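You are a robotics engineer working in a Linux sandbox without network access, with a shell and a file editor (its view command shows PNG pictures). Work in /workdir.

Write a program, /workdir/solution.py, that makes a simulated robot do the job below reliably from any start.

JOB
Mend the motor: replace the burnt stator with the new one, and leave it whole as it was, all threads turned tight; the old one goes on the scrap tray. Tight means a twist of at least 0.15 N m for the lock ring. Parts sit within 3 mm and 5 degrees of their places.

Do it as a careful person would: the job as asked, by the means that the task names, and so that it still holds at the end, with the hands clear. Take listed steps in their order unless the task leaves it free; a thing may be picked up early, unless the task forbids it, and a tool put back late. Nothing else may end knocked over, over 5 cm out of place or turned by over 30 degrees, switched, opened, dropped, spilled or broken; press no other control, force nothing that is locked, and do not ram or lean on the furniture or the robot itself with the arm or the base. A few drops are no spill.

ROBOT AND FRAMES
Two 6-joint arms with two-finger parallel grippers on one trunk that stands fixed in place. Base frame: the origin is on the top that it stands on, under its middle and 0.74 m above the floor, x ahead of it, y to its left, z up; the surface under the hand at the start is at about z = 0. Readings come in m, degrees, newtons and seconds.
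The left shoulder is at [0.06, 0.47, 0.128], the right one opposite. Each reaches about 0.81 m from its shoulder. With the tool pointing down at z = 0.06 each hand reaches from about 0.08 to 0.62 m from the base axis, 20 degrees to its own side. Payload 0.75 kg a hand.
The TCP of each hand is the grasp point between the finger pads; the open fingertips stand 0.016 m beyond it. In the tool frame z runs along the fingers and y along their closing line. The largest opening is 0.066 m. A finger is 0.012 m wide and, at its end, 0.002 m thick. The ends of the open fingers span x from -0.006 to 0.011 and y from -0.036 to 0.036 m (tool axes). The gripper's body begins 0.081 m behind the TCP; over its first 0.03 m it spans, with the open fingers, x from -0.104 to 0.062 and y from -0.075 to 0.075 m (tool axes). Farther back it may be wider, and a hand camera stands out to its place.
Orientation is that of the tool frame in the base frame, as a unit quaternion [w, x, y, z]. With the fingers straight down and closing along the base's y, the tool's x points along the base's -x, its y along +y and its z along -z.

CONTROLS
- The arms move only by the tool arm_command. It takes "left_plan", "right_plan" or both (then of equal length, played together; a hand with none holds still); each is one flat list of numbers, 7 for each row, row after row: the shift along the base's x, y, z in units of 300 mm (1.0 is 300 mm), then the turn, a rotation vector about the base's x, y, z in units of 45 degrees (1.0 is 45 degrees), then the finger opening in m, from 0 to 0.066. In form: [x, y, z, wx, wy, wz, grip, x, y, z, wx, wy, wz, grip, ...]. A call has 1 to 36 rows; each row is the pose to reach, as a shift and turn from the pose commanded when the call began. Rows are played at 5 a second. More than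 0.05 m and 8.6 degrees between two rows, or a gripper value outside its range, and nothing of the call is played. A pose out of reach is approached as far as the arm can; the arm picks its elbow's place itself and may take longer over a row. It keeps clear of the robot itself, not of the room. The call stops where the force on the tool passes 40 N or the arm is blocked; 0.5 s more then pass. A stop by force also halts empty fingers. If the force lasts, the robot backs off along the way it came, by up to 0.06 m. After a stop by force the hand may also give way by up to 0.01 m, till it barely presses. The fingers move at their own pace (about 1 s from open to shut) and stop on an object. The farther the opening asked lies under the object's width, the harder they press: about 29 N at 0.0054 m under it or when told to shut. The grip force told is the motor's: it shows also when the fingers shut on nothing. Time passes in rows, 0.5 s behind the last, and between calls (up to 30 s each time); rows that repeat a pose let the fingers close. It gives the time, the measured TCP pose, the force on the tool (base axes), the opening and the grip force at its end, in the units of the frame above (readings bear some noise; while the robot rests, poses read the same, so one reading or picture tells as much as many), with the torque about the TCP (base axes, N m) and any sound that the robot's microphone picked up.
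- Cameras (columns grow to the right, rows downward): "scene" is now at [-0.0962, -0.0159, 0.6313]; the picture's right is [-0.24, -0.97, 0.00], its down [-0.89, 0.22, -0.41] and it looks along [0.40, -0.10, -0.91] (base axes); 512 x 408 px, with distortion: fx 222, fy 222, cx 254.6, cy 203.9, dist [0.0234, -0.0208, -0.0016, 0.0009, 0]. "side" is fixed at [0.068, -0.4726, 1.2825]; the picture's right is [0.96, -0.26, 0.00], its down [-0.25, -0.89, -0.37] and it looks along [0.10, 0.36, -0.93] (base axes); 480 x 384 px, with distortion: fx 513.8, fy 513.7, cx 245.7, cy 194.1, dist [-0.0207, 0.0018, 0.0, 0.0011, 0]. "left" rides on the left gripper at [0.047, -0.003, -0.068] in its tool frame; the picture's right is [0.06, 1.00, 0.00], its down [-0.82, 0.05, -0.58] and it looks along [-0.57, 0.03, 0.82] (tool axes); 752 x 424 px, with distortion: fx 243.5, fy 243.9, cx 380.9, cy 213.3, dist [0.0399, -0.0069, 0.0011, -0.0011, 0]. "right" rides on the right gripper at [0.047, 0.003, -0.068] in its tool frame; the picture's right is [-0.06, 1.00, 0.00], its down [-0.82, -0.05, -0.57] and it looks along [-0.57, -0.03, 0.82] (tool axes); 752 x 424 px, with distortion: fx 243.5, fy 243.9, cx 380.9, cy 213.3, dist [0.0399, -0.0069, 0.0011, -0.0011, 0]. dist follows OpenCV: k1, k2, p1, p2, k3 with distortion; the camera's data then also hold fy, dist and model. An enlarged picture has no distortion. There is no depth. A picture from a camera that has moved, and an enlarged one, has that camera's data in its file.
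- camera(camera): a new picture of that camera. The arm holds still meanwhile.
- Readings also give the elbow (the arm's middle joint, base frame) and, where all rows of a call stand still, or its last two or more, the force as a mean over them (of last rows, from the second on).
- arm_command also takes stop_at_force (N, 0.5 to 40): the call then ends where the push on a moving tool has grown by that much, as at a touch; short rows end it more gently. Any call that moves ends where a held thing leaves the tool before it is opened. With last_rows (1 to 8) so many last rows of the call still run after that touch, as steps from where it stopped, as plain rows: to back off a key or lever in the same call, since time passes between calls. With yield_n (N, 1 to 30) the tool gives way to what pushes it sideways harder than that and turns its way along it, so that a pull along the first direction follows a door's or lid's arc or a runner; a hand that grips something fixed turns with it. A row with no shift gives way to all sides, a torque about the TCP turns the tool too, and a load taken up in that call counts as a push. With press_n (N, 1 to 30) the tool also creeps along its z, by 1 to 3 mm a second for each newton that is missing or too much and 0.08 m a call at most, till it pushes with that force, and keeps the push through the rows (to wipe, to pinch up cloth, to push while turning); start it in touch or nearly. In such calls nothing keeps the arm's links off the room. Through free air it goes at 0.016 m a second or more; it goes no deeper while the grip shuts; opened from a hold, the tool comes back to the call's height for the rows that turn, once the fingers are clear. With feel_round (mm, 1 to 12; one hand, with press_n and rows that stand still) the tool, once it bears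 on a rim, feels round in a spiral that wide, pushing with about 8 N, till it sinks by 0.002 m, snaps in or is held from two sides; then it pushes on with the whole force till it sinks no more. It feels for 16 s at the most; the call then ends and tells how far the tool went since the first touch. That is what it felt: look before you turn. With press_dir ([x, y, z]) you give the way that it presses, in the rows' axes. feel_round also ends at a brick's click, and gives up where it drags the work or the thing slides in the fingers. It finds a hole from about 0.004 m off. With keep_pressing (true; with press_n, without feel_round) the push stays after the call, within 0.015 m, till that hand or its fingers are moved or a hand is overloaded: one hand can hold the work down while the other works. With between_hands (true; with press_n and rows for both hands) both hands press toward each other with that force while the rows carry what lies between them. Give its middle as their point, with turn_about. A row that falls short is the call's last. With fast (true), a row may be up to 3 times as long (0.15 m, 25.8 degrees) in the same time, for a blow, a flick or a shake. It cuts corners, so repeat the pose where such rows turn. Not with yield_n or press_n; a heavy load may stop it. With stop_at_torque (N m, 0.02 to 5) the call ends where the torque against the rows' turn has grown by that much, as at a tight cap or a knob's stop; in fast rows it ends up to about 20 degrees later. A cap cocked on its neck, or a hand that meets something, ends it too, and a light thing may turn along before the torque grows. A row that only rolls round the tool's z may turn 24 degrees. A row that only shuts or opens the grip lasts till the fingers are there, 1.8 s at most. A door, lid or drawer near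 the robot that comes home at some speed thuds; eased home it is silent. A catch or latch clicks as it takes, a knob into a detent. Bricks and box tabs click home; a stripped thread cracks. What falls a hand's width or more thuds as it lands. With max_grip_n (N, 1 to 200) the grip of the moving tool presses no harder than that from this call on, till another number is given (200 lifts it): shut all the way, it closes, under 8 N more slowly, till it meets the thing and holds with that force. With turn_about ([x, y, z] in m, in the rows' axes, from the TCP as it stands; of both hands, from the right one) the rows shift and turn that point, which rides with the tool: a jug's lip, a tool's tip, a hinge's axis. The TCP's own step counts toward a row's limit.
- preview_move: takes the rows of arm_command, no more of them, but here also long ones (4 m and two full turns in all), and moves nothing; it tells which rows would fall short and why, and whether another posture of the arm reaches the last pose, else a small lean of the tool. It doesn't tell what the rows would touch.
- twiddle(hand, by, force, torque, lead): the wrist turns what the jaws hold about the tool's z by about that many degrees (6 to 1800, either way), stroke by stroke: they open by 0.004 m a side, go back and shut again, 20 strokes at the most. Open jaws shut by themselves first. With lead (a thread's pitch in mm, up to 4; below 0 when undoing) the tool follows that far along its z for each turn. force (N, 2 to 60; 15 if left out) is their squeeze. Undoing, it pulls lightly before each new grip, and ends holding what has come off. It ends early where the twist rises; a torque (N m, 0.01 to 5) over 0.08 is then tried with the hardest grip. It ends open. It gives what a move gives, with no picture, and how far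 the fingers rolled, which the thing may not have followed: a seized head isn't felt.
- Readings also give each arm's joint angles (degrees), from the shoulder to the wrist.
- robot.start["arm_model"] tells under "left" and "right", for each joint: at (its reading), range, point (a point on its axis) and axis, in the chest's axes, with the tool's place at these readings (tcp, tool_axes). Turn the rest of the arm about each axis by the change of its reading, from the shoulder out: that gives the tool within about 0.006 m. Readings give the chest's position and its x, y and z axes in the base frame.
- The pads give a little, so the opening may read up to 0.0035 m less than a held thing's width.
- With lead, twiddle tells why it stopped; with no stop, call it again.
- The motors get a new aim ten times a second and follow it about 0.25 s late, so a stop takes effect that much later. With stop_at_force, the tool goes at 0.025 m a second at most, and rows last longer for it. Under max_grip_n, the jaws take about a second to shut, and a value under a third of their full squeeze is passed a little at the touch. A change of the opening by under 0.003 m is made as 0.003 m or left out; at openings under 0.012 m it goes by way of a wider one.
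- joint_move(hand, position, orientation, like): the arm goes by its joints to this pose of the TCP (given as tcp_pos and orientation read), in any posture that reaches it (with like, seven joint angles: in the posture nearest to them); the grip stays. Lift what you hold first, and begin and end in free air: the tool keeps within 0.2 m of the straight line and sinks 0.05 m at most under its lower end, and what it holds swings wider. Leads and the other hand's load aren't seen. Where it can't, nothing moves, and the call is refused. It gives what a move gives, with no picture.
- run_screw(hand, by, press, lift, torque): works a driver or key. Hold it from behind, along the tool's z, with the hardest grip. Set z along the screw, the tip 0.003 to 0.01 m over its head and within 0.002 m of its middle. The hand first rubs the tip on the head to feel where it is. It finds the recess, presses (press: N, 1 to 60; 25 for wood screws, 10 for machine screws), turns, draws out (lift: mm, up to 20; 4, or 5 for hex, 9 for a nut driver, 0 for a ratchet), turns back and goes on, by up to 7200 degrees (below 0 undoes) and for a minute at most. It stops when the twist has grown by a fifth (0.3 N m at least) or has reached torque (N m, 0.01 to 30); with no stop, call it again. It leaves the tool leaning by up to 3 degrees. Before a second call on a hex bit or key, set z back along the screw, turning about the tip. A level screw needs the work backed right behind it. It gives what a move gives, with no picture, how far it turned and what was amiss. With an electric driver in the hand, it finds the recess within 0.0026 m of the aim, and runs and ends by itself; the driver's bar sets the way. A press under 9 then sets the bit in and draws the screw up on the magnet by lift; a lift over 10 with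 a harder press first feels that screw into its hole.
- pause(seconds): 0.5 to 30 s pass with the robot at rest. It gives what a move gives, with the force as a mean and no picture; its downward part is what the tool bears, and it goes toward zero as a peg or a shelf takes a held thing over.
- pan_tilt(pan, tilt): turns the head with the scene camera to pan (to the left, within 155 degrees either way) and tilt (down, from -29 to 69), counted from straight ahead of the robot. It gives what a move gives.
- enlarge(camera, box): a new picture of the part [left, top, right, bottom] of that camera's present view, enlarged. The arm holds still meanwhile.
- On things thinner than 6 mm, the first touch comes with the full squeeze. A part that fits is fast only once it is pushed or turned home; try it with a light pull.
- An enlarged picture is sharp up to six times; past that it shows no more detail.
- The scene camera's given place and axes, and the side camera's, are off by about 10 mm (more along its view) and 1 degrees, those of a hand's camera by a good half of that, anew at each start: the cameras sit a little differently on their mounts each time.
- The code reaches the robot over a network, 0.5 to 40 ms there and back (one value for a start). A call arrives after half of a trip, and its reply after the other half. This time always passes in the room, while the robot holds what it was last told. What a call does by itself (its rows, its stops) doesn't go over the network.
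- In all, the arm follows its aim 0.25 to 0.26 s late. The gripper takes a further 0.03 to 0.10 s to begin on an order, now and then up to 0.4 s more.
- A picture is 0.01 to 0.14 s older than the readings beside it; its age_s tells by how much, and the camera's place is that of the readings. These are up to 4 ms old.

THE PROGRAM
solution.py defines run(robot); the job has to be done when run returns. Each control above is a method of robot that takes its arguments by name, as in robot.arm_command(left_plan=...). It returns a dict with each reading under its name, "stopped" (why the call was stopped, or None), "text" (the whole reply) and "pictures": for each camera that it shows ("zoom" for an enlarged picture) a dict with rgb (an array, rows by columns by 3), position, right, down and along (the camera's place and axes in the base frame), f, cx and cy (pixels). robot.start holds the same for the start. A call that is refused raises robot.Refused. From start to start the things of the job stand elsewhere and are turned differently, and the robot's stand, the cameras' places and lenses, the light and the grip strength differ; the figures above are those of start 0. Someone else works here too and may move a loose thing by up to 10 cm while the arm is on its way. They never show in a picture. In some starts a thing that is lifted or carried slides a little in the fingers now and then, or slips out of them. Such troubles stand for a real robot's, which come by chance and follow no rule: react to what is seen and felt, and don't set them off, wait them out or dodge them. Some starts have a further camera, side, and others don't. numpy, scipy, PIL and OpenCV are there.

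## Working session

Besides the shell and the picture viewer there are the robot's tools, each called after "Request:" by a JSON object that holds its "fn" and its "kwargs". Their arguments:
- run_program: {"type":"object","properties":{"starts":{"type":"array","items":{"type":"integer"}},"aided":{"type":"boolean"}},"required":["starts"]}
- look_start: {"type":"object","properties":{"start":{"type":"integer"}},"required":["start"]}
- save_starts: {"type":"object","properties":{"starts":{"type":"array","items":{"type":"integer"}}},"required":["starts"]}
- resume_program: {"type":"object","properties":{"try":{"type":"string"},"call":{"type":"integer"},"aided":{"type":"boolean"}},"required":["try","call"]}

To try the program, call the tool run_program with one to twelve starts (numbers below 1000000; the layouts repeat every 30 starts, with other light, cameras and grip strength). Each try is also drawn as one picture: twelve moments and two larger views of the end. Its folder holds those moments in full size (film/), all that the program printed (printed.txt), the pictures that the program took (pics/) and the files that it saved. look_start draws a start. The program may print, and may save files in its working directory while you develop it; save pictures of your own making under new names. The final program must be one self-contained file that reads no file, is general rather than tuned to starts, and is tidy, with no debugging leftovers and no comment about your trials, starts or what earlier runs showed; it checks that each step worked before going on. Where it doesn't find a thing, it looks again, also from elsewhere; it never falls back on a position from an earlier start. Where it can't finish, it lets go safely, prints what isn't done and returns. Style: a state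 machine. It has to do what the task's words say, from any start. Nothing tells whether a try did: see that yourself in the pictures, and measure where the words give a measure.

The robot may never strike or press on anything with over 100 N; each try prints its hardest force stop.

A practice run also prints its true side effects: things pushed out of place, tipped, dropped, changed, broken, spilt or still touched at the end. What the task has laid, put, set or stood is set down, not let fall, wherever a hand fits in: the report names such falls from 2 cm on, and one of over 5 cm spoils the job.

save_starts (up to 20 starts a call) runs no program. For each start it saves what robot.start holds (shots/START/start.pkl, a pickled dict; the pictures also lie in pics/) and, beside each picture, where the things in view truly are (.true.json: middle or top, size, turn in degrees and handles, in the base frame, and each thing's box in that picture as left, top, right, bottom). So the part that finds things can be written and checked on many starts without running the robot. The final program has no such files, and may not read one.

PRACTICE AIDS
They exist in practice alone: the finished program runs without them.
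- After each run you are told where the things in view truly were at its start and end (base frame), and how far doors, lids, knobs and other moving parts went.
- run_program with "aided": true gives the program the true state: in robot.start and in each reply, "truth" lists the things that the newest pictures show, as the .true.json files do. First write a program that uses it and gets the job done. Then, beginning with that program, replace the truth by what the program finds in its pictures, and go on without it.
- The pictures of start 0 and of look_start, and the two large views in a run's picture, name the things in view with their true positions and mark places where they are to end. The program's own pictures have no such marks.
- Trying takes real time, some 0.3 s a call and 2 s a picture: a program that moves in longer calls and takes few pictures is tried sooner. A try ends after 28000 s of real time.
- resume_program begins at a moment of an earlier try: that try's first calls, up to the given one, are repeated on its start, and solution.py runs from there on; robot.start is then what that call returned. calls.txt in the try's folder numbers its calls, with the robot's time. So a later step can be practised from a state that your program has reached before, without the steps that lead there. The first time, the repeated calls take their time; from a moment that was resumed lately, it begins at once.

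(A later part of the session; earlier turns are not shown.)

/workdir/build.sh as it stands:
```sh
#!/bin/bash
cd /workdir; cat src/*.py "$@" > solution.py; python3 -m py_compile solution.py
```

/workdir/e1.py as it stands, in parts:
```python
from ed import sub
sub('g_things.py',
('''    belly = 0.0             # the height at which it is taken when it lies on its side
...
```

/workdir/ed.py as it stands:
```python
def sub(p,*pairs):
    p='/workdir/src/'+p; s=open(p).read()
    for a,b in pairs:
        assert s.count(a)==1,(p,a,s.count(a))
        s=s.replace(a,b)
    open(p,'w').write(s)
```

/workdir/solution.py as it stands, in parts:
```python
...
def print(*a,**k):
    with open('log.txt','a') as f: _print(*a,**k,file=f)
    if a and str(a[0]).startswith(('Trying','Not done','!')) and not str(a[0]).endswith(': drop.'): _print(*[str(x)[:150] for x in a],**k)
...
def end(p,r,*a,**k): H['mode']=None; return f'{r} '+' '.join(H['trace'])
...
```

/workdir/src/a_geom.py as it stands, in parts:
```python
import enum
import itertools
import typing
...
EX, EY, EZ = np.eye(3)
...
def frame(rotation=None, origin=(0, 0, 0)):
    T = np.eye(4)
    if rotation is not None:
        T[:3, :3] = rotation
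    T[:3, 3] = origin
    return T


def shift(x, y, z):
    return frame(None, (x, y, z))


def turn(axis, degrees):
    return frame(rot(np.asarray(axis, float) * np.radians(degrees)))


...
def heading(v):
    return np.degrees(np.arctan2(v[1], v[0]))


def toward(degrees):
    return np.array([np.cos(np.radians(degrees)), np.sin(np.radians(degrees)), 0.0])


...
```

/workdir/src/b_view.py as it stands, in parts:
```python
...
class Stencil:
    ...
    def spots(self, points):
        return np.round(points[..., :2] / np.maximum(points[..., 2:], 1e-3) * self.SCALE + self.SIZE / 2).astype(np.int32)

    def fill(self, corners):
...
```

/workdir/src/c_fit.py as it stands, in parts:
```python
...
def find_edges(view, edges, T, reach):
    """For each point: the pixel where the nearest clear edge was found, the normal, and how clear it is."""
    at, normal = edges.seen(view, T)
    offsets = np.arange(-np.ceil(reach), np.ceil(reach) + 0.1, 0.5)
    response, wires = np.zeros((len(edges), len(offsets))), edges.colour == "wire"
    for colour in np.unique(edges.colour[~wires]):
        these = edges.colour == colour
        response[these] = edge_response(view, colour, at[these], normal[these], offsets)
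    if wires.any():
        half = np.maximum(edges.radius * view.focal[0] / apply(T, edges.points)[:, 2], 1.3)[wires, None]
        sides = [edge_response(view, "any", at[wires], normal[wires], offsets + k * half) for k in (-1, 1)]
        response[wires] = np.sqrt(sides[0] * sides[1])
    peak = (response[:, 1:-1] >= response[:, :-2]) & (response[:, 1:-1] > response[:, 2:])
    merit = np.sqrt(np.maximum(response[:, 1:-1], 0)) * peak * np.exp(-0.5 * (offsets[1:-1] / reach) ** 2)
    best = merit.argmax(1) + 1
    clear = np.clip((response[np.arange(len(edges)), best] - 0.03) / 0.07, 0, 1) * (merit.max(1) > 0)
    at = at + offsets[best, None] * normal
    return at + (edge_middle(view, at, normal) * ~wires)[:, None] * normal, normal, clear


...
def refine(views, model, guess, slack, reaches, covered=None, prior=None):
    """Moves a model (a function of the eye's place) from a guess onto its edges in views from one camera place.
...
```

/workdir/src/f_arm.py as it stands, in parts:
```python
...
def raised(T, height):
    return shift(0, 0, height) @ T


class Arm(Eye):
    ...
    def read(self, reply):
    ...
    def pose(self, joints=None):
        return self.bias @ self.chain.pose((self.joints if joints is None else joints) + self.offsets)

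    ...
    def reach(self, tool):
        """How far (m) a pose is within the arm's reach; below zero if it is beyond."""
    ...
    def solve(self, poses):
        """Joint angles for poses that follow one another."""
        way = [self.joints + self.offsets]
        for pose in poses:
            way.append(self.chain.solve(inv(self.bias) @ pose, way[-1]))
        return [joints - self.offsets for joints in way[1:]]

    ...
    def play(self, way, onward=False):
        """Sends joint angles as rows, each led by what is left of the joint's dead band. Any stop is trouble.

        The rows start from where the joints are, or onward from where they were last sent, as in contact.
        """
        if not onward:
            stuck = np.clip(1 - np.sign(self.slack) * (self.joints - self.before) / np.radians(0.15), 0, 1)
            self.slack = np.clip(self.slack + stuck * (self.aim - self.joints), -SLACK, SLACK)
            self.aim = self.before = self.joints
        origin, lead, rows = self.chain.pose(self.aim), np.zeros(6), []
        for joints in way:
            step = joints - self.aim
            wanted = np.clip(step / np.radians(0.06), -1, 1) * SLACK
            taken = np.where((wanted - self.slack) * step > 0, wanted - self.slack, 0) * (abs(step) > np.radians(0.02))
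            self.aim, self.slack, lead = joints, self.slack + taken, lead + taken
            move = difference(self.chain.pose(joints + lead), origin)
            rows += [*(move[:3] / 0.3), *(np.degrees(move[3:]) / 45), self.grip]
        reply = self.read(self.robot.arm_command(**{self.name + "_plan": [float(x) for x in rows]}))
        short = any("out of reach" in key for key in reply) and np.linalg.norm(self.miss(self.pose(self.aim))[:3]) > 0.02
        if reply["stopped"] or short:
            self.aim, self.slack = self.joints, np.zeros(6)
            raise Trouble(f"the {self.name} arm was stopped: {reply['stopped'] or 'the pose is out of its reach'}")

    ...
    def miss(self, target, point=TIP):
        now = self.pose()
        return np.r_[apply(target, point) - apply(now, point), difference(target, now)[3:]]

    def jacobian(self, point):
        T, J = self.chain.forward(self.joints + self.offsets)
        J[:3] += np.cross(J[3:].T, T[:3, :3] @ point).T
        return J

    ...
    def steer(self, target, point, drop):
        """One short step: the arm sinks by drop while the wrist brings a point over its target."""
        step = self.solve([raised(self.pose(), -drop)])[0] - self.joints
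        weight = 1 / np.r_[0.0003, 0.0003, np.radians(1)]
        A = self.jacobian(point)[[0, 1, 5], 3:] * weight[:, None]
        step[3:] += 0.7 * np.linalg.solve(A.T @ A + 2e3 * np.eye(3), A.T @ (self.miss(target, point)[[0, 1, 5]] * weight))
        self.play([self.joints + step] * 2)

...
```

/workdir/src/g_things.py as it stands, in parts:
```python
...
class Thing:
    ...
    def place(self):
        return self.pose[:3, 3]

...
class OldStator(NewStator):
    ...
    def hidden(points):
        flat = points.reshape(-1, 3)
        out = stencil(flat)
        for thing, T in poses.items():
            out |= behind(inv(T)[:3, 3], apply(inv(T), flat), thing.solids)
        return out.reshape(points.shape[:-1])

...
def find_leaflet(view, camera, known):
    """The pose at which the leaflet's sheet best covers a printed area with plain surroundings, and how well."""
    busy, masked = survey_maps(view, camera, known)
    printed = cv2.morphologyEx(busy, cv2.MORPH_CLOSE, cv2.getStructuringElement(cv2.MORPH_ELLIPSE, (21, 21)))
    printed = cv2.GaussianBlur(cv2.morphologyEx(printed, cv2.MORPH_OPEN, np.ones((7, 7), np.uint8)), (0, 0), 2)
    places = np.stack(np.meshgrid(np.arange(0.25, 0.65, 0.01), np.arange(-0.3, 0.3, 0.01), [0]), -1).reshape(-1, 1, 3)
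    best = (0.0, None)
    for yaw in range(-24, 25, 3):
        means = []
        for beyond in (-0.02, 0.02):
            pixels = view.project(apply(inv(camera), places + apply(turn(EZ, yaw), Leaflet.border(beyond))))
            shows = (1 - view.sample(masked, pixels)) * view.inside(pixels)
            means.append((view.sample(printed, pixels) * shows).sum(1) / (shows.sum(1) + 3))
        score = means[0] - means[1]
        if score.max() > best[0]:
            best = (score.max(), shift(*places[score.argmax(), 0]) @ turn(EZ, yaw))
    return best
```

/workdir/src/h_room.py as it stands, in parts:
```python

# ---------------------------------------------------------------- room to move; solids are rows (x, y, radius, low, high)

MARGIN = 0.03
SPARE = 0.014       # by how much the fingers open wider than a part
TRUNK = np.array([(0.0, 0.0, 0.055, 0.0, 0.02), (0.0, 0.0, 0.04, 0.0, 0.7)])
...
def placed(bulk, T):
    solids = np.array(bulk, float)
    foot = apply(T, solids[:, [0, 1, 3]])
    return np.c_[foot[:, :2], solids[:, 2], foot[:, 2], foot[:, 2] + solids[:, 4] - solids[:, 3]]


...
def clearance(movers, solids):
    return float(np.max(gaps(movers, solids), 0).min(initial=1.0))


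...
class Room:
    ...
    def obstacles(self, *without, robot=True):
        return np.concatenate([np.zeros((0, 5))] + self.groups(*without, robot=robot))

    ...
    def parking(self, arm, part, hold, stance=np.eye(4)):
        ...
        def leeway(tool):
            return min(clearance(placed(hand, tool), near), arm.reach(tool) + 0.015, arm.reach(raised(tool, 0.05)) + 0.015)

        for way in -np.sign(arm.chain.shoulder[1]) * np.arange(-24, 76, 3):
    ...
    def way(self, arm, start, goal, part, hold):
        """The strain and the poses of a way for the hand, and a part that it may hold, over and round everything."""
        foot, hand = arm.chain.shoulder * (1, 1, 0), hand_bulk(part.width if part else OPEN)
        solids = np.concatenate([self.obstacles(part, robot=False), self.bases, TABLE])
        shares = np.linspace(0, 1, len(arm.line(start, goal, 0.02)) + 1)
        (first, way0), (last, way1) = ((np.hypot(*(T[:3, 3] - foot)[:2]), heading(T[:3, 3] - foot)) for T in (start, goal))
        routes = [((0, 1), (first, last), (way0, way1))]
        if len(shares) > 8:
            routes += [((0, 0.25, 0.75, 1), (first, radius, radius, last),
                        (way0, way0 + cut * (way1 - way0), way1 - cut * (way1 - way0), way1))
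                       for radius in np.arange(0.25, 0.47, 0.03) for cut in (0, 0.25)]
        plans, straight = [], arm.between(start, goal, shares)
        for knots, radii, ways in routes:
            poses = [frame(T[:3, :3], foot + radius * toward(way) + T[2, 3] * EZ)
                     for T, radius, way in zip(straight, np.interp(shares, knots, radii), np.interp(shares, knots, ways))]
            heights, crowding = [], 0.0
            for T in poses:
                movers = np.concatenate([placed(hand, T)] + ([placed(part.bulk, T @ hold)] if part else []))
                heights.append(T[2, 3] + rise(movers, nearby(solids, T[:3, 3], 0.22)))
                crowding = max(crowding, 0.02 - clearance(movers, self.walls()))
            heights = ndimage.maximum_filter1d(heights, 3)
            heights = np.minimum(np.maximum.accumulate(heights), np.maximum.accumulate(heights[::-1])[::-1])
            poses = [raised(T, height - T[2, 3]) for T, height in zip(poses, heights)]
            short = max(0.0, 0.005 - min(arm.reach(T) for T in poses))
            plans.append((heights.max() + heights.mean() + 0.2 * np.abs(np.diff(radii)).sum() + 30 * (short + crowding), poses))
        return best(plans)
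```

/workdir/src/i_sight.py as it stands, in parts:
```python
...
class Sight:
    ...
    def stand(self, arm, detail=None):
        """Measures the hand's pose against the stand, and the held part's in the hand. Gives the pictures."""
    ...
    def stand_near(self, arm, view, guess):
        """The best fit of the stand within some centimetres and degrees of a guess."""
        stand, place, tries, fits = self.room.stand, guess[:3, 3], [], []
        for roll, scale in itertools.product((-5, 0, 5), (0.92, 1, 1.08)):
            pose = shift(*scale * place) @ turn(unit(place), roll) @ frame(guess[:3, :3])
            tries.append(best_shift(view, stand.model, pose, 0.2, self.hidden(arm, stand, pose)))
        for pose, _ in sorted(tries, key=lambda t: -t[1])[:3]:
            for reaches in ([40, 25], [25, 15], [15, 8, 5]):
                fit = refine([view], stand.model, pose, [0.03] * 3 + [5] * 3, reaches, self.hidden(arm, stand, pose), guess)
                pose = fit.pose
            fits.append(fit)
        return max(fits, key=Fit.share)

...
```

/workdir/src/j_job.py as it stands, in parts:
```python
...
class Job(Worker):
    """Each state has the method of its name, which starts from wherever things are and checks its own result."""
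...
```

```bash
cd /workdir && sed -n 1,260p src/j_job.py
```

```text
# ---------------------------------------------------------------- what the hands can do

HOVER = 0.05
WHOLE_TABLE = np.array([0.3, 0.0, 0.0]), (0.36, 0.6)


class Worker:
    def __init__(self, robot):
        self.robot, self.head = robot, Head(robot)
        self.arms = self.left, self.right = Arm(robot, "left"), Arm(robot, "right")
        self.room = Room([arm.chain.shoulder for arm in self.arms])
        self.sight, self.busy = Sight(self.room), set(self.arms)

    def travel(self, arm, goal):
        """Goes straight up, over whatever is in the way, and straight down to a goal. The other arm makes room."""
        for other in self.busy - {arm}:
            self.rest(other)
        self.busy.add(arm)
        self.fly(arm, goal)

    def fly(self, arm, goal):
        way = self.room.way(arm, arm.pose(), goal, arm.held, arm.hold)[1]
        for leg in ([arm.pose(), way[0]], way, [way[-1], goal]):
            if np.abs(leg[-1] - leg[0]).max() > 0.002:
                arm.follow([pose for a, b in zip(leg, leg[1:]) for pose in arm.line(a, b, 0.025)])

    def rest(self, arm):
        """Takes a hand to straight ahead of its shoulder, where it is out of the way and hides nothing."""
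        if arm in self.busy:
            place = arm.chain.shoulder * (1, 1, 0) + (0.31, 0, max(0.25, arm.tip()[2] * (not arm.anchored)))
            level = turn(EZ, -yaw_of(arm.pose())) @ frame(arm.pose()[:3, :3]) if arm.held else DOWN
            self.fly(arm, shift(*place) @ level @ shift(*-TIP))
            self.busy.remove(arm)

    def nearer_arm(self, place):
        return min(self.arms, key=lambda arm: np.linalg.norm(place - arm.chain.shoulder))

    def view_pose(self, arm, place, height, aback=0.0):
        """A pose from which the hand's camera sees a place, as near over it as the arm reaches with ease."""
        way = heading(place - arm.chain.shoulder)
        poses = [hand_pose(place * (1, 1, 0) + height * EZ + ahead * EX - back * toward(way), way, tilt)
                 for ahead in (0, 0.04, 0.08, 0.12) for back in aback + np.array([0, 0.04, 0.08, 0.12, 0.16, -0.04, -0.08])
                 for tilt in (0, 10, 20)]
        return max(poses, key=lambda pose: min(arm.reach(pose), 0.02))

    def overview(self, pan=0):
        for arm in self.arms:
            self.rest(arm)
        self.robot.pan_tilt(pan=pan, tilt=58)
        return self.head.look()

    def find(self, thing):
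        """Searches for a thing: where it last was, with the head, then all over the table with the hands' cameras."""
        if thing.pose is not None and self.back_on_stand(thing):
            return
        last = WHOLE_TABLE[0] if thing.pose is None else thing.place * (1, 1, 0)
        for least in (thing.sure, GOOD):
            if any(self.scan(thing, place, least) for place in self.likely_places(thing, last)):
                return
        raise Trouble(f"the {thing.name} isn't seen anywhere")

    def likely_places(self, thing, last):
        yield last
        for pan in (0, 20, -20):
            if self.sight.search(self.head, self.overview(pan), thing, *WHOLE_TABLE):
                yield thing.place
        places = [np.array([x, y, 0.0]) for y in (0.0, 0.2, 0.42, -0.2, -0.42) for x in (0.15, 0.33) if x > abs(y) / 2]
        yield from sorted(places, key=lambda place: np.linalg.norm(place - last))

    def scan(self, thing, place, least):
        """Looks for a thing on the table round a place, with the nearer hand's camera. Tells whether it is there."""
        arm = self.nearer_arm(place)
        if self.room.stand.pose is not None and thing is not self.room.stand:
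            self.anchor(arm)
        self.travel(arm, self.view_pose(arm, place, 0.2, 0.04))
        return bool(self.sight.search(arm, arm.look(), thing, place * (1, 1, 0), (0.2, 0.2), least=least))

    def back_on_stand(self, part):
        """Looks whether a part that was lost over the stand has fallen onto it."""
        room, arm = self.room, self.nearer_arm(part.place)
        if part not in room.parts or np.hypot(*(part.place - room.stand.place)[:2]) > 0.15:
            return False
        seat = shift(*room.seat(part)[:3, 3]) @ turn(EZ, part.yaw)
        self.anchor(arm)
        self.travel(arm, self.view_pose(arm, room.stand.place, part.seat + part.grip + HOVER))
        views = self.sight.stand(arm, apply(seat, part.detail))
        lost, part.pose = part.pose, seat
        if not self.sight.seated(arm, part, views, part.proof):
            part.pose = lost
        return part.pose is not lost

    def calibrate(self, arm):
        """Measures how a hand's camera sits, turning the hand till the fingers stand out against the table."""
        self.rest(arm)
        self.busy.add(arm)
        fits, place = [], arm.tip()
        for yaw in (60, 100, 20):
            arm.move(hand_pose(place, -np.sign(place[1]) * yaw))
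            fits.append(self.sight.fingers(arm))
            if fits[-1].share() > 0.9:
                break
        fit = max(fits, key=Fit.share)
        if fit.share() < 0.7:
            raise Trouble(f"the {arm.name} camera doesn't make out its fingers")
        arm.tool_in_camera = fit.pose

    def anchor(self, arm):
        """Calibrates an arm on the stand before its first work."""
        if not arm.anchored:
            self.travel(arm, self.view_pose(arm, self.room.stand.place, 0.21, 0.04))
            self.sight.stand(arm)

    def examine(self, arm, part):
        """Measures where a part is from close by. Tells whether it was seen."""
        if not self.room.on_stand(part):
            return self.sight.locate(arm, part)
        return self.sight.seated(arm, part, self.sight.stand(arm, apply(part.pose, part.detail)))

    def holder(self, part):
        return next((arm for arm in self.arms if arm.held is part), None)

    def take(self, part, then=None):
        """Grips a part where it is now, and pulls it clear if that is on the stand. Gives the arm that has it."""
        for _ in range(4):
            arm = self.holder(part)
            sure = not arm or self.sight.hold(arm)
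            if not arm:
                arm = self.room.best_arm(self.arms, part, then)
                self.grip(arm, part, self.approach(arm, part, then))
            if self.room.on_stand(part):
                arm.move(raised(arm.pose(), part.entry + 0.008 - part.place[2]), 0.004)
            slant = lean(DOWN @ arm.hold)
            if slant < SLANT and sure:
                return arm
            (self.put_by if slant < 45 else self.lay_clear if arm.span > part.width else self.stand_up)(arm)
        raise Trouble(f"the {part.name} can't be taken squarely")

    def approach(self, arm, part, then=None):
        """Brings the open hand over a part, following it if it has been moved. Gives the grasp to take it by."""
        self.anchor(arm)
        arm.set_grip(OPEN)
        for _ in range(4):
            grasp = self.room.best_grasp(arm, part, then)[1]
            planned = grasp.tool(part.pose)
            self.travel(arm, planned @ shift(0, 0, -HOVER))
            if self.room.on_stand(part):
                self.sight.note_turn(arm, self.sight.stand(arm), part)
            elif not (lean(part.pose) > 5 and self.sight.locate(arm, part)
                      or self.sight.search(arm, arm.look(), part, part.place, (0.13, 0.13), 2)):
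                part.missed.append(planned)
                raise Lost(part)
            change = difference(grasp.tool(part.pose), planned)
            if np.linalg.norm(change[:3]) < 0.02 and np.linalg.norm(change[3:]) < np.radians(16):
                return grasp
        raise Trouble(f"the {part.name} doesn't stay in one place")

    def grip(self, arm, part, grasp):
        """From over a part: looks once more, brings the fingers round it and shuts them."""
        arm.span = grasp.width
        arm.set_grip(arm.span + SPARE)
        arm.move(raised(grasp.tool(part.pose), part.top - part.grip + 0.008), 0.015)
        yaw, loose = part.yaw, not self.room.on_stand(part)
        part.missed += [grasp.tool(part.pose)] * loose
        if not self.examine(arm, part) and loose:
            raise Lost(part)
        all_round = part.repeat <= 30 and not part.lies
        target = grasp.tool(part.pose @ turn(EZ, (yaw - part.yaw) * all_round))
        arm.move(target, 0.008)
        arm.settle(target, height=0.0015, tries=9)
        if np.linalg.norm(arm.miss(target)[:3]) > 0.004:
            raise Trouble(f"the fingers don't get round the {part.name}")
        arm.set_grip(0.0)
        if not arm.holds():
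            raise Lost(part, f"isn't between the fingers, which shut to {arm.opening / MM:.0f} mm")
        arm.held, arm.hold, part.missed = part, inv(arm.pose()) @ part.pose, []

    def release(self, arm, height):
        """Opens the fingers a little and draws the hand up."""
        part, arm.held = arm.held, None
        part.pose = raised(upright(part.pose @ shift(0, 0, part.grip)), -part.grip)
        arm.set_grip(arm.span + SPARE)
        arm.move(raised(arm.pose(), height), 0.008)

    def lower(self, arm):
        """Lowers the held part till something bears it, and lets go."""
        part = arm.held
        if not arm.feel(-1, 3.0, part.place[2] + 0.025):
            raise Trouble(f"nothing bears the {part.name} where it was to stand")
        arm.relax()
        self.release(arm, part.top - part.grip + 0.015)

    def set_down(self, arm, pose):
        """From over a pose: sets the held part down there and checks that it stands."""
        part = arm.held
        self.sight.hold(arm)
        arm.move(raised(pose, 0.012) @ inv(arm.hold), 0.01)
        self.lower(arm)
        if not self.sight.locate(arm, part):
            raise Lost(part)

    def free_place(self, arm, hold, stance=np.eye(4)):
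        pose = self.room.parking(arm, arm.held, hold, stance)[1]
        if pose is None:
            raise Trouble(f"there is no room on the table for the {arm.held.name}")
        return pose

    def put_by(self, arm):
        pose = self.free_place(arm, arm.hold)
        self.room.shunned.append(pose[:3, 3])
        self.travel(arm, raised(pose, MARGIN) @ inv(arm.hold))
        self.set_down(arm, pose)
        self.room.shunned.pop()

    def stand_up(self, arm):
        """Sets a part that was taken lying down with a leaning hand, so that it tips onto its underside."""
        hold = arm.held.hold(90, -90 * np.sign(arm.hold[0, 2]))
        self.leave(arm, self.free_place(arm, hold), hold)

    def lay_clear(self, arm):
        """Lays the rotor, taken lying by its bell, where there is room to take it by its nut."""
        stance = shift(0, 0, 0.029) @ turn(EX, arm.held.repose)
        self.leave(arm, self.free_place(arm, arm.hold, stance), arm.hold)

    def leave(self, arm, pose, hold):
        part = arm.held
        self.travel(arm, raised(pose, MARGIN) @ inv(hold))
        self.lower(arm)
        part.pose = pose

    def put_on_tray(self, arm):
        tray = self.room.scrap
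        for _ in range(4):
            place = tray.place
            self.travel(arm, self.view_pose(arm, place, 0.13, 0.03))
            if not self.sight.search(arm, arm.look(), tray, place, (0.13, 0.13), 2):
                raise Lost(tray)
            if np.linalg.norm(tray.place - place) < 0.025:
                pose = self.room.best_drop(arm, arm.held, arm.hold)[1]
                self.travel(arm, raised(pose, HOVER + 0.01) @ inv(arm.hold))
                return self.set_down(arm, pose)
        raise Trouble("the scrap tray doesn't stay in one place")

    def mount(self, arm):
        """Puts the held part on the stand, pushes it as far as it goes and lets go."""
        part, stand = arm.held, self.room.stand
        seat = inv(stand.pose) @ self.room.best_seat(arm, part, arm.hold)[1]

        def at(height):
            return raised(stand.pose @ seat, height - part.seat) @ inv(arm.hold)

        def look():
            detail = np.concatenate([apply(pose, part.detail) for pose in (part.pose, stand.pose @ seat)])
            self.sight.stand(arm, detail)

        for _ in range(3):
            self.travel(arm, at(part.seat + part.lift))
            look()
            if np.hypot(*(part.place - stand.place)[:2]) < 0.015:
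```

```bash
cd /workdir && sed -n 261,520p src/j_job.py; awk 'length>120 {print FILENAME": "FNR": "length}' src/*.py
```

```text
                break
        arm.move(at(part.seat + part.lift))
        for _ in range(4):
            arm.move(at(part.entry + 0.01), 0.01)
            look()
            arm.settle(at(part.entry + 0.007), arm.hold[:3, 3], within=0.001, height=0.003, tries=3)
            look()
            if self.enter(arm, at(part.entry)):
                break
            arm.move(raised(arm.pose(), 0.008), 0.004)
        else:
            raise Trouble(f"the {part.name} doesn't find its way onto the stand")
        arm.feel(-1, part.push, part.entry - part.seat + 0.05)
        arm.relax()
        if not arm.snapped and np.hypot(*(arm.tip() - stand.place)[:2]) > 0.008:
            raise Trouble(f"the {part.name} has slipped off the stand's axis")
        self.release(arm, part.top - part.grip + 0.012)
        self.room.centre(part)
        if part.snaps and not arm.snapped:
            raise Trouble(f"the {part.name} wasn't heard to snap home")

    def enter(self, arm, target):
        """Lowers the held part past the stand's entry, steering it all the way. Tells whether it went in."""
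        part, blocked = arm.held, 0
        for _ in range(24):
            miss = arm.miss(target, arm.hold[:3, 3])
            if miss[2] > 0.004:
                return True
            height, drop = part.place[2], blocked % 2 == 0 and np.hypot(*miss[:2]) < 0.0008 + 0.3 * max(-miss[2], 0)
            arm.steer(target, arm.hold[:3, 3], 0.002 * drop)
            blocked = blocked + 1 if height - part.place[2] < 0.0005 and (drop or blocked % 2) else 0
            if blocked > 8:
                break
        return False

    def check_seat(self, arm, part, height):
        """Looks whether a part sits on the stand, no higher than it should."""
        if not (self.room.on_stand(part) and self.examine(arm, part)):
            raise Lost(part)
        if part.place[2] > height + 0.0013:
            raise Trouble(f"the {part.name} sits {(part.place[2] - height) / MM:.1f} mm too high")

    def grip_ring(self, arm, roll):
        """Takes a fresh grip on the ring on the stand, with the wrist rolled for a stroke."""
        ring = self.room.ring
        self.grip(arm, ring, ring.grasp(heading(ring.place - arm.chain.shoulder) + roll - ring.yaw))

    def twist(self, arm, start, angles, lean_on):
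        """Turns the hand from its pose at the grip about the thread, following the pitch and leaning along it."""
        axis = shift(*self.room.stand.place)
        way = arm.solve([axis @ turn(EZ, angle) @ inv(axis) @ raised(start, Ring.pitch * angle / 360 + lean_on)
                         for angle in angles])
        arm.play(way, onward=True)
        return np.hypot(*(arm.held.place - self.room.stand.place)[:2])

    def unscrew(self, arm):
        """Turns the ring, stroke by stroke, till a light pull lifts it off."""
        ring = self.room.ring
        self.approach(arm, ring)
        for _ in range(8):
            self.grip_ring(arm, -150)
            start, last = arm.pose(), ring.place[2] > ring.thread_start - 0.001
            for angles in np.split(np.arange(7.5, 301, 7.5), 4):
                if self.twist(arm, start, angles, 0.001) > 0.004:
                    break
            if last:
                arm.feel(1, 5.0, 0.008)
            if ring.place[2] > ring.thread_start + 0.003:
                return
            self.release(arm, 0.008)
        raise Trouble("the lock ring doesn't come off its thread")

    def screw_tight(self, arm):
        """Runs the ring down and goes on till the twist, less the wrist's own friction, is well above tight."""
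        ring = self.room.ring
        self.approach(arm, ring)
        start, readings = arm.pose(), []
        for step in range(1, 6):
            arm.play(arm.solve([start @ turn(EZ, 3 * step)]) * 2, onward=step > 1)
            readings.append(arm.torque[2])
        friction, twists = np.mean(readings[1:]), [0.0, 0.0]
        for _ in range(9):
            self.grip_ring(arm, 150)
            start, angle, slow = arm.pose(), 0, 0
            while angle < 300 and slow < 16 and sorted(twists)[-2] < 0.24:
                step = 3 if slow else 10
                off = self.twist(arm, start, [-angle - step / 2, -angle - step], -0.0015)
                angle += step
                twists.append(arm.torque[2] - friction)
                slow = slow + 1 if max(twists[-7 if slow else -1:]) > 0.13 else 0
                if off > 0.0035:
                    break
            self.release(arm, 0.008)
            if sorted(twists)[-2] >= 0.24 or sum(twist > 0.19 for twist in twists) >= 8:
                return
        raise Trouble(f"the lock ring took a twist of only {sorted(twists)[-2]:.2f} N m")


# ---------------------------------------------------------------- the job, as a state machine

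class State(enum.Enum):
    SURVEY = "find the things"
    GUARD_OFF = "take the guard off"
    ROTOR_OFF = "pull the rotor off"
    RING_OFF = "unscrew the lock ring"
    SCRAP_STATOR = "put the burnt stator on the scrap tray"
    FIT_STATOR = "fit the new stator"
    RING_ON = "put the lock ring on"
    TIGHTEN = "turn the lock ring tight"
    ROTOR_ON = "push the rotor on"
    GUARD_ON = "push the guard on"
    WITHDRAW = "take the hands away"
    RECOVER = "get back to a safe pose"
    LET_GO = "let go"
    END = "end"


STEPS = list(State)[:list(State).index(State.RECOVER)]
FOLLOWING = {**dict(zip(STEPS, STEPS[1:])), State.WITHDRAW: State.END, State.LET_GO: State.END}
ATTEMPTS = 6


class Job(Worker):
    """Each state has the method of its name, which starts from wherever things are and checks its own result."""

    def __init__(self, robot):
        super().__init__(robot)
        self.state = self.step = State.SURVEY
        self.trouble, self.attempts = None, 0

    def advance(self):
        """Carries out the present state and goes over to the next."""
        try:
            getattr(self, self.state.name.lower())()
        except (Trouble, self.robot.Refused) as trouble:
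            print(f"Trying to {self.state.value}: {trouble}.")
            self.trouble, self.attempts = trouble, self.attempts + 1
            self.state = State.RECOVER if self.attempts < ATTEMPTS else self.abandon()
        else:
            if self.state is self.step:
                self.step, self.attempts = FOLLOWING[self.step], 0
            self.state = self.step

    def abandon(self):
        """Gives up the present step and those after it. Gives the state to go on in."""
        if self.step is State.LET_GO:
            return State.END
        print("Not done: " + "; ".join(step.value for step in STEPS[STEPS.index(self.step):]) + ".")
        self.step, self.attempts = State.LET_GO, 0
        return State.RECOVER

    def survey(self):
        room, head = self.room, self.head
        for arm in self.arms:
            self.calibrate(arm)
        view = self.overview()
        fit = self.sight.search(head, view, room.stand, *WHOLE_TABLE)
        if fit:
            head.error = inv(head.told) @ room.stand.pose @ inv(fit.pose)
        else:
            self.find(room.stand)
            view = self.overview()
        for part in (room.guard, room.rotor, room.ring, room.old):
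            part.pose = room.seat(part)
        self.sight.note_turn(head, [view], room.rotor)
        room.rotor.home_yaw = room.rotor.yaw - room.stand.yaw
        for thing in (room.scrap, room.new):
            if not self.sight.search(head, view, thing, *WHOLE_TABLE):
                self.find(thing)
                view = self.overview()
            room.leaflet.pose = find_leaflet(view, head.camera(), room.obstacles(room.leaflet, robot=False))[1]
        room.spares.pose = shift(*room.new.place * (1, 1, 0))
        room.table = table_outline(view, head.camera(), room.obstacles(room.leaflet, robot=False))

    def guard_off(self):
        self.put_by(self.take(self.room.guard))

    def rotor_off(self):
        self.put_by(self.take(self.room.rotor))

    def ring_off(self):
        ring = self.room.ring
        if self.room.on_stand(ring) and not self.holder(ring):
            self.unscrew(self.nearer_arm(ring.place))
        self.put_by(self.take(ring))

    def scrap_stator(self):
        self.put_on_tray(self.take(self.room.old, self.room.best_drop))

    def refit(self, part, height):
        arm = self.take(part, self.room.best_seat)
        self.mount(arm)
        self.check_seat(arm, part, height)

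    def fit_stator(self):
        self.refit(self.room.new, NewStator.seat)

    def ring_on(self):
        self.refit(self.room.ring, Ring.thread_start)

    def tighten(self):
        arm = self.nearer_arm(self.room.stand.place)
        self.screw_tight(arm)
        self.check_seat(arm, self.room.ring, Ring.seat)

    def rotor_on(self):
        self.refit(self.room.rotor, Rotor.seat)

    def guard_on(self):
        self.refit(self.room.guard, Guard.seat)

    def withdraw(self):
        for arm in self.arms:
            self.rest(arm)

    def recover(self):
        """Frees the hands from what they may be caught on, and finds again what was lost."""
        lost = [self.trouble.thing] if isinstance(self.trouble, Lost) else []
        for arm in self.busy:
            arm.read(self.robot.pause(seconds=1.0))
            part = arm.held
            if part and not arm.holds():
                arm.held, part.pose = None, upright(raised(part.pose, -part.place[2]))
                lost.append(part)
            if arm.held and self.room.on_stand(part):
                arm.relax()
                self.release(arm, 0.03)
            else:
                if not arm.held:
                    arm.set_grip(min(OPEN, max(arm.opening + 0.012, 0.035)))
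                arm.move(raised(arm.pose(), 0.03 * (arm.tip()[2] < 0.2)), 0.01)
                if not arm.held:
                    arm.set_grip(OPEN)
        if self.step is not State.LET_GO:
            for thing in lost:
                self.find(thing)

    def let_go(self):
        """Sets down what the hands hold: at a free place or, if that keeps failing, right where it is."""
        for arm in self.arms:
            if arm.held:
                (self.put_by if self.attempts < ATTEMPTS / 2 else self.lower)(arm)
        self.withdraw()


def run(robot):
    job = Job(robot)
    while job.state is not State.END:
        job.advance()
src/b_view.py: 78: 122
src/f_arm.py: 173: 121
src/f_arm.py: 221: 122
src/h_room.py: 3: 122
src/h_room.py: 168: 123
src/h_room.py: 200: 123
src/h_room.py: 209: 122
src/h_room.py: 219: 128
src/i_sight.py: 137: 124
src/j_job.py: 44: 123
```

```bash
cd /workdir && cat > t_e.py <<'EOF'
from ed import sub
sub('a_geom.py', ('import enum\n', '''"""Mends the motor on the thrust stand: the burnt stator goes on the scrap tray, the new one into its place.

Things are found by fitting models of their edges to pictures. The arms' readings are too coarse for the fits of the
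parts, so a hand is measured against the stand with its own camera whenever it works there. The state machine is Job.
"""

import enum
'''))
sub('b_view.py', ('''        return np.round(points[..., :2] / np.maximum(points[..., 2:], 1e-3) * self.SCALE + self.SIZE / 2).astype(np.int32)
''', '''        slopes = points[..., :2] / np.maximum(points[..., 2:], 1e-3)
        return np.round(slopes * self.SCALE + self.SIZE / 2).astype(np.int32)
'''))
sub('c_fit.py', ('''    best = merit.argmax(1) + 1
    clear = np.clip((response[np.arange(len(edges)), best] - 0.03) / 0.07, 0, 1) * (merit.max(1) > 0)
    at = at + offsets[best, None] * normal
''', '''    chosen = merit.argmax(1) + 1
    clear = np.clip((response[np.arange(len(edges)), chosen] - 0.03) / 0.07, 0, 1) * (merit.max(1) > 0)
    at = at + offsets[chosen, None] * normal
'''))
sub('f_arm.py', ('''        short = any("out of reach" in key for key in reply) and np.linalg.norm(self.miss(self.pose(self.aim))[:3]) > 0.02
        if reply["stopped"] or short:
''', '''        short = np.linalg.norm(self.miss(self.pose(self.aim))[:3]) > 0.02
        if reply["stopped"] or short and any("out of reach" in key for key in reply):
'''), ('''        A = self.jacobian(point)[[0, 1, 5], 3:] * weight[:, None]
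        step[3:] += 0.7 * np.linalg.solve(A.T @ A + 2e3 * np.eye(3), A.T @ (self.miss(target, point)[[0, 1, 5]] * weight))
''', '''        A, miss = self.jacobian(point)[[0, 1, 5], 3:] * weight[:, None], self.miss(target, point)[[0, 1, 5]] * weight
        step[3:] += 0.7 * np.linalg.solve(A.T @ A + 2e3 * np.eye(3), A.T @ miss)
'''))
sub('g_things.py', ('''    best = (0.0, None)
''', '''    found = (0.0, None)
'''), ('''        if score.max() > best[0]:
            best = (score.max(), shift(*places[score.argmax(), 0]) @ turn(EZ, yaw))
    return best
''', '''        if score.max() > found[0]:
            found = (score.max(), shift(*places[score.argmax(), 0]) @ turn(EZ, yaw))
    return found[1]
'''), ('''with plain surroundings, and how well."""''', '''with plain surroundings, or None."""'''))
sub('h_room.py', ('''room to move; solids are rows (x, y, radius, low, high)

MARGIN''', '''room to move

# Solids are upright cylinders, given as rows (x, y, radius, low, high).
MARGIN'''), ('''            return min(clearance(placed(hand, tool), near), arm.reach(tool) + 0.015, arm.reach(raised(tool, 0.05)) + 0.015)
''', '''            reach = min(arm.reach(tool), arm.reach(raised(tool, 0.05)))
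            return min(clearance(placed(hand, tool), near), reach + 0.015)
'''), ('''        (first, way0), (last, way1) = ((np.hypot(*(T[:3, 3] - foot)[:2]), heading(T[:3, 3] - foot)) for T in (start, goal))
''', '''        ends = [T[:3, 3] - foot for T in (start, goal)]
        (first, way0), (last, way1) = ((np.hypot(*end[:2]), heading(end)) for end in ends)
'''), ('''            poses = [frame(T[:3, :3], foot + radius * toward(way) + T[2, 3] * EZ)
                     for T, radius, way in zip(straight, np.interp(shares, knots, radii), np.interp(shares, knots, ways))]
''', '''            track = zip(straight, np.interp(shares, knots, radii), np.interp(shares, knots, ways))
            poses = [frame(T[:3, :3], foot + radius * toward(way) + T[2, 3] * EZ) for T, radius, way in track]
'''), ('''            plans.append((heights.max() + heights.mean() + 0.2 * np.abs(np.diff(radii)).sum() + 30 * (short + crowding), poses))
''', '''            detour = np.abs(np.diff(radii)).sum()
            plans.append((heights.max() + heights.mean() + 0.2 * detour + 30 * (short + crowding), poses))
'''))
sub('i_sight.py', ('''                fit = refine([view], stand.model, pose, [0.03] * 3 + [5] * 3, reaches, self.hidden(arm, stand, pose), guess)
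''', '''                hidden = self.hidden(arm, stand, pose)
                fit = refine([view], stand.model, pose, [0.03] * 3 + [5] * 3, reaches, hidden, guess)
'''))
sub('j_job.py', ('''                 for ahead in (0, 0.04, 0.08, 0.12) for back in aback + np.array([0, 0.04, 0.08, 0.12, 0.16, -0.04, -0.08])
                 for tilt in (0, 10, 20)]
''', '''                 for ahead in (0, 0.04, 0.08, 0.12)
                 for back in aback + np.array([0, 0.04, 0.08, 0.12, 0.16, -0.04, -0.08]) for tilt in (0, 10, 20)]
'''), ('''room.obstacles(room.leaflet, robot=False))[1]
''', '''room.obstacles(room.leaflet, robot=False))
'''), ('''        except (Trouble, self.robot.Refused) as trouble:
''', '''        except (Trouble, ValueError, self.robot.Refused) as trouble:
'''))
EOF
python3 t_e.py && ./build.sh && awk 'length>120 {print FILENAME": "FNR": "length}' solution.py; grep -n "find_leaflet" *.py | grep -v "^solution.py" | head; python3 - <<'EOF'
import ast,re,collections
src=open('/workdir/solution.py').read()
t=ast.parse(src)
names=collections.Counter(re.findall(r'[A-Za-z_][A-Za-z_0-9]*',src))
for n in ast.walk(t):
    if isinstance(n,(ast.FunctionDef,ast.ClassDef)) and names[n.name]<2: print('unused def',n.name)
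    if isinstance(n,ast.Name) and isinstance(n.ctx,ast.Store) and names[n.id]<2: print('unused name',n.id)
    if isinstance(n,ast.Attribute) and isinstance(n.ctx,ast.Store) and names[n.attr]<2: print('unused attr',n.attr)
for f in ast.walk(t):
    if isinstance(f,ast.FunctionDef):
        st={n.id for n in ast.walk(f) if isinstance(n,ast.Name) and isinstance(n.ctx,ast.Store)}
        ld={n.id for n in ast.walk(f) if isinstance(n,ast.Name) and isinstance(n.ctx,ast.Load)}
        ar={a.arg for a in f.args.args}-{'self','cls'}
        u=(st|ar)-ld-{'_'}
        if u: print(f.name,'unused locals',u)
EOF
grep -n "open(\|truth\|print(\|import " solution.py; grep -n "#" solution.py | grep -v "# ------" 
```

```text
t_leaf.py:8:    t0=time.time(); sc,P=find_leaflet(v,cam,room.obstacles(room.leaflet,robot=False))
unused def run
unused def __call__
unused def __len__
unused def __add__
unused def __getitem__
unused def survey
unused def guard_off
unused def rotor_off
unused def ring_off
unused def scrap_stator
unused def fit_stator
unused def ring_on
unused def tighten
unused def rotor_on
unused def guard_on
unused def recover
unused def let_go
unused name GUARD_OFF
unused name ROTOR_OFF
unused name RING_OFF
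unused name SCRAP_STATOR
unused name FIT_STATOR
unused name RING_ON
unused name TIGHTEN
unused name ROTOR_ON
unused name GUARD_ON
model unused locals {'eye'}
edges unused locals {'eye'}
7:import enum
8:import itertools
9:import typing
11:import cv2
12:import numpy as np
13:from scipy import ndimage
14:from scipy.spatial.transform import Rotation
610:        """Takes a measured pose of the tool as the truth, and explains what it can by offsets of the joints."""
1907:            print(f"Trying to {self.state.value}: {trouble}.")
1919:        print("Not done: " + "; ".join(step.value for step in STEPS[STEPS.index(self.step):]) + ".")
493:SLACK = np.radians([0.27, 0.47, 0.37, 0.13, 0.09, 0.16])    # how far a joint's aim leads before it moves
751:SLANT, ACROSS = 25, 60      # degrees between hand and part from which a grasp is a makeshift, and one of a lying part
774:    period = 0              # degrees of turn after which its edges look the same; 0 if it is round
775:    mark = ("", 0.0, 0.0)   # colour, radius and height of the patch that it is searched by
776:    vivid = 0.06            # by how much that patch stands out, at the least
777:    sure = 0.6              # the share of agreeing edges that ends a search of the table without a second round
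778:    detail = ()             # points round what is worth enlarging
779:    solids = ()             # what hides other things from a camera
780:    wires = ()              # lines of points, each with its radius, that do so too
781:    bulk = ()               # upright cylinders (x, y, radius, low, high) that the hands keep clear of
873:    seat = 0.0              # height of its origin on the stand
874:    entry = TUBE_TOP        # the height from which down the stand guides it
875:    lift = 0.045            # how far it has to be raised from its seat to be taken away
876:    push = 6.0              # the most force that it needs to go home (N)
877:    snaps = False           # whether it is heard going home
878:    grip, width = 0.0, 0.0  # height of the fingertips on it, and its width there
879:    sides = range(0, 360, 15)       # the hand's yaws from which it is taken
881:    belly, repose = 0.0, 90         # when it lies on its side: the height at which it is taken, and its axis' lean
882:    lying_tilts, stoop = (85, 75, 65), 35   # the hand's angles to its axis then, and the hand's lean to stand it up
883:    proof = 0.6             # the share of its edges that has to agree with a pose that it may have fallen into
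885:    repeat = 15             # degrees of turn after which it fits the stand as before
886:    pattern = None          # colour, radii and height of the pattern that tells its turn
890:        self.home_yaw, self.missed = 0.0, []    # its turn on the stand; tool poses at which taking it has failed
1120:# Solids are upright cylinders, given as rows (x, y, radius, low, high).
1122:SPARE = 0.014       # by how much the fingers open wider than a part
1189:        self.table = np.zeros((0, 3))       # the outline of the free table
1190:        self.shunned = []                   # places where putting something by has failed
1344:GOOD = 0.55     # the share of a model's edges that has to agree with a picture
1345:CLEAR = 0.7     # the share from which no other pose is tried
1346:SURE = 0.77     # the share from which no other place is tried
```

```bash
cd /workdir && cat > t_e.py <<'EOF'
from ed import sub
sub('a_geom.py', ('''Things are found by fitting models of their edges to pictures. The arms' readings are too coarse for the fits of the
parts, so a hand is measured against the stand with its own camera whenever it works there. The state machine is Job.
''', '''Things are found by fitting models of their edges to pictures. The arms' readings are too coarse to assemble by, so a
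hand is measured against the stand with its own camera whenever it works there. The state machine is the class Job.
'''))
sub('f_arm.py', ('Takes a measured pose of the tool as the truth, and explains', 'Takes over a measured pose of the tool, and explains'))
EOF
python3 t_e.py && ./build.sh && rm -rf old/v9 && cp -r src old/v9 && wc -l solution.py && head -20 solution.py && tail -8 solution.py && md5sum solution.py
```

```text
2020 solution.py
"""Mends the motor on the thrust stand: the burnt stator goes on the scrap tray, the new one into its place.

Things are found by fitting models of their edges to pictures. The arms' readings are too coarse to assemble by, so a
hand is measured against the stand with its own camera whenever it works there. The state machine is the class Job.
"""

import enum
import itertools
import typing

import cv2
import numpy as np
from scipy import ndimage
from scipy.spatial.transform import Rotation

MM = 0.001
EX, EY, EZ = np.eye(3)


# ---------------------------------------------------------------- geometry
                (self.put_by if self.attempts < ATTEMPTS / 2 else self.lower)(arm)
        self.withdraw()


def run(robot):
    job = Job(robot)
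    while job.state is not State.END:
        job.advance()
99e7e4d9f85603ce5dd61b8daa32a32d  solution.py
```

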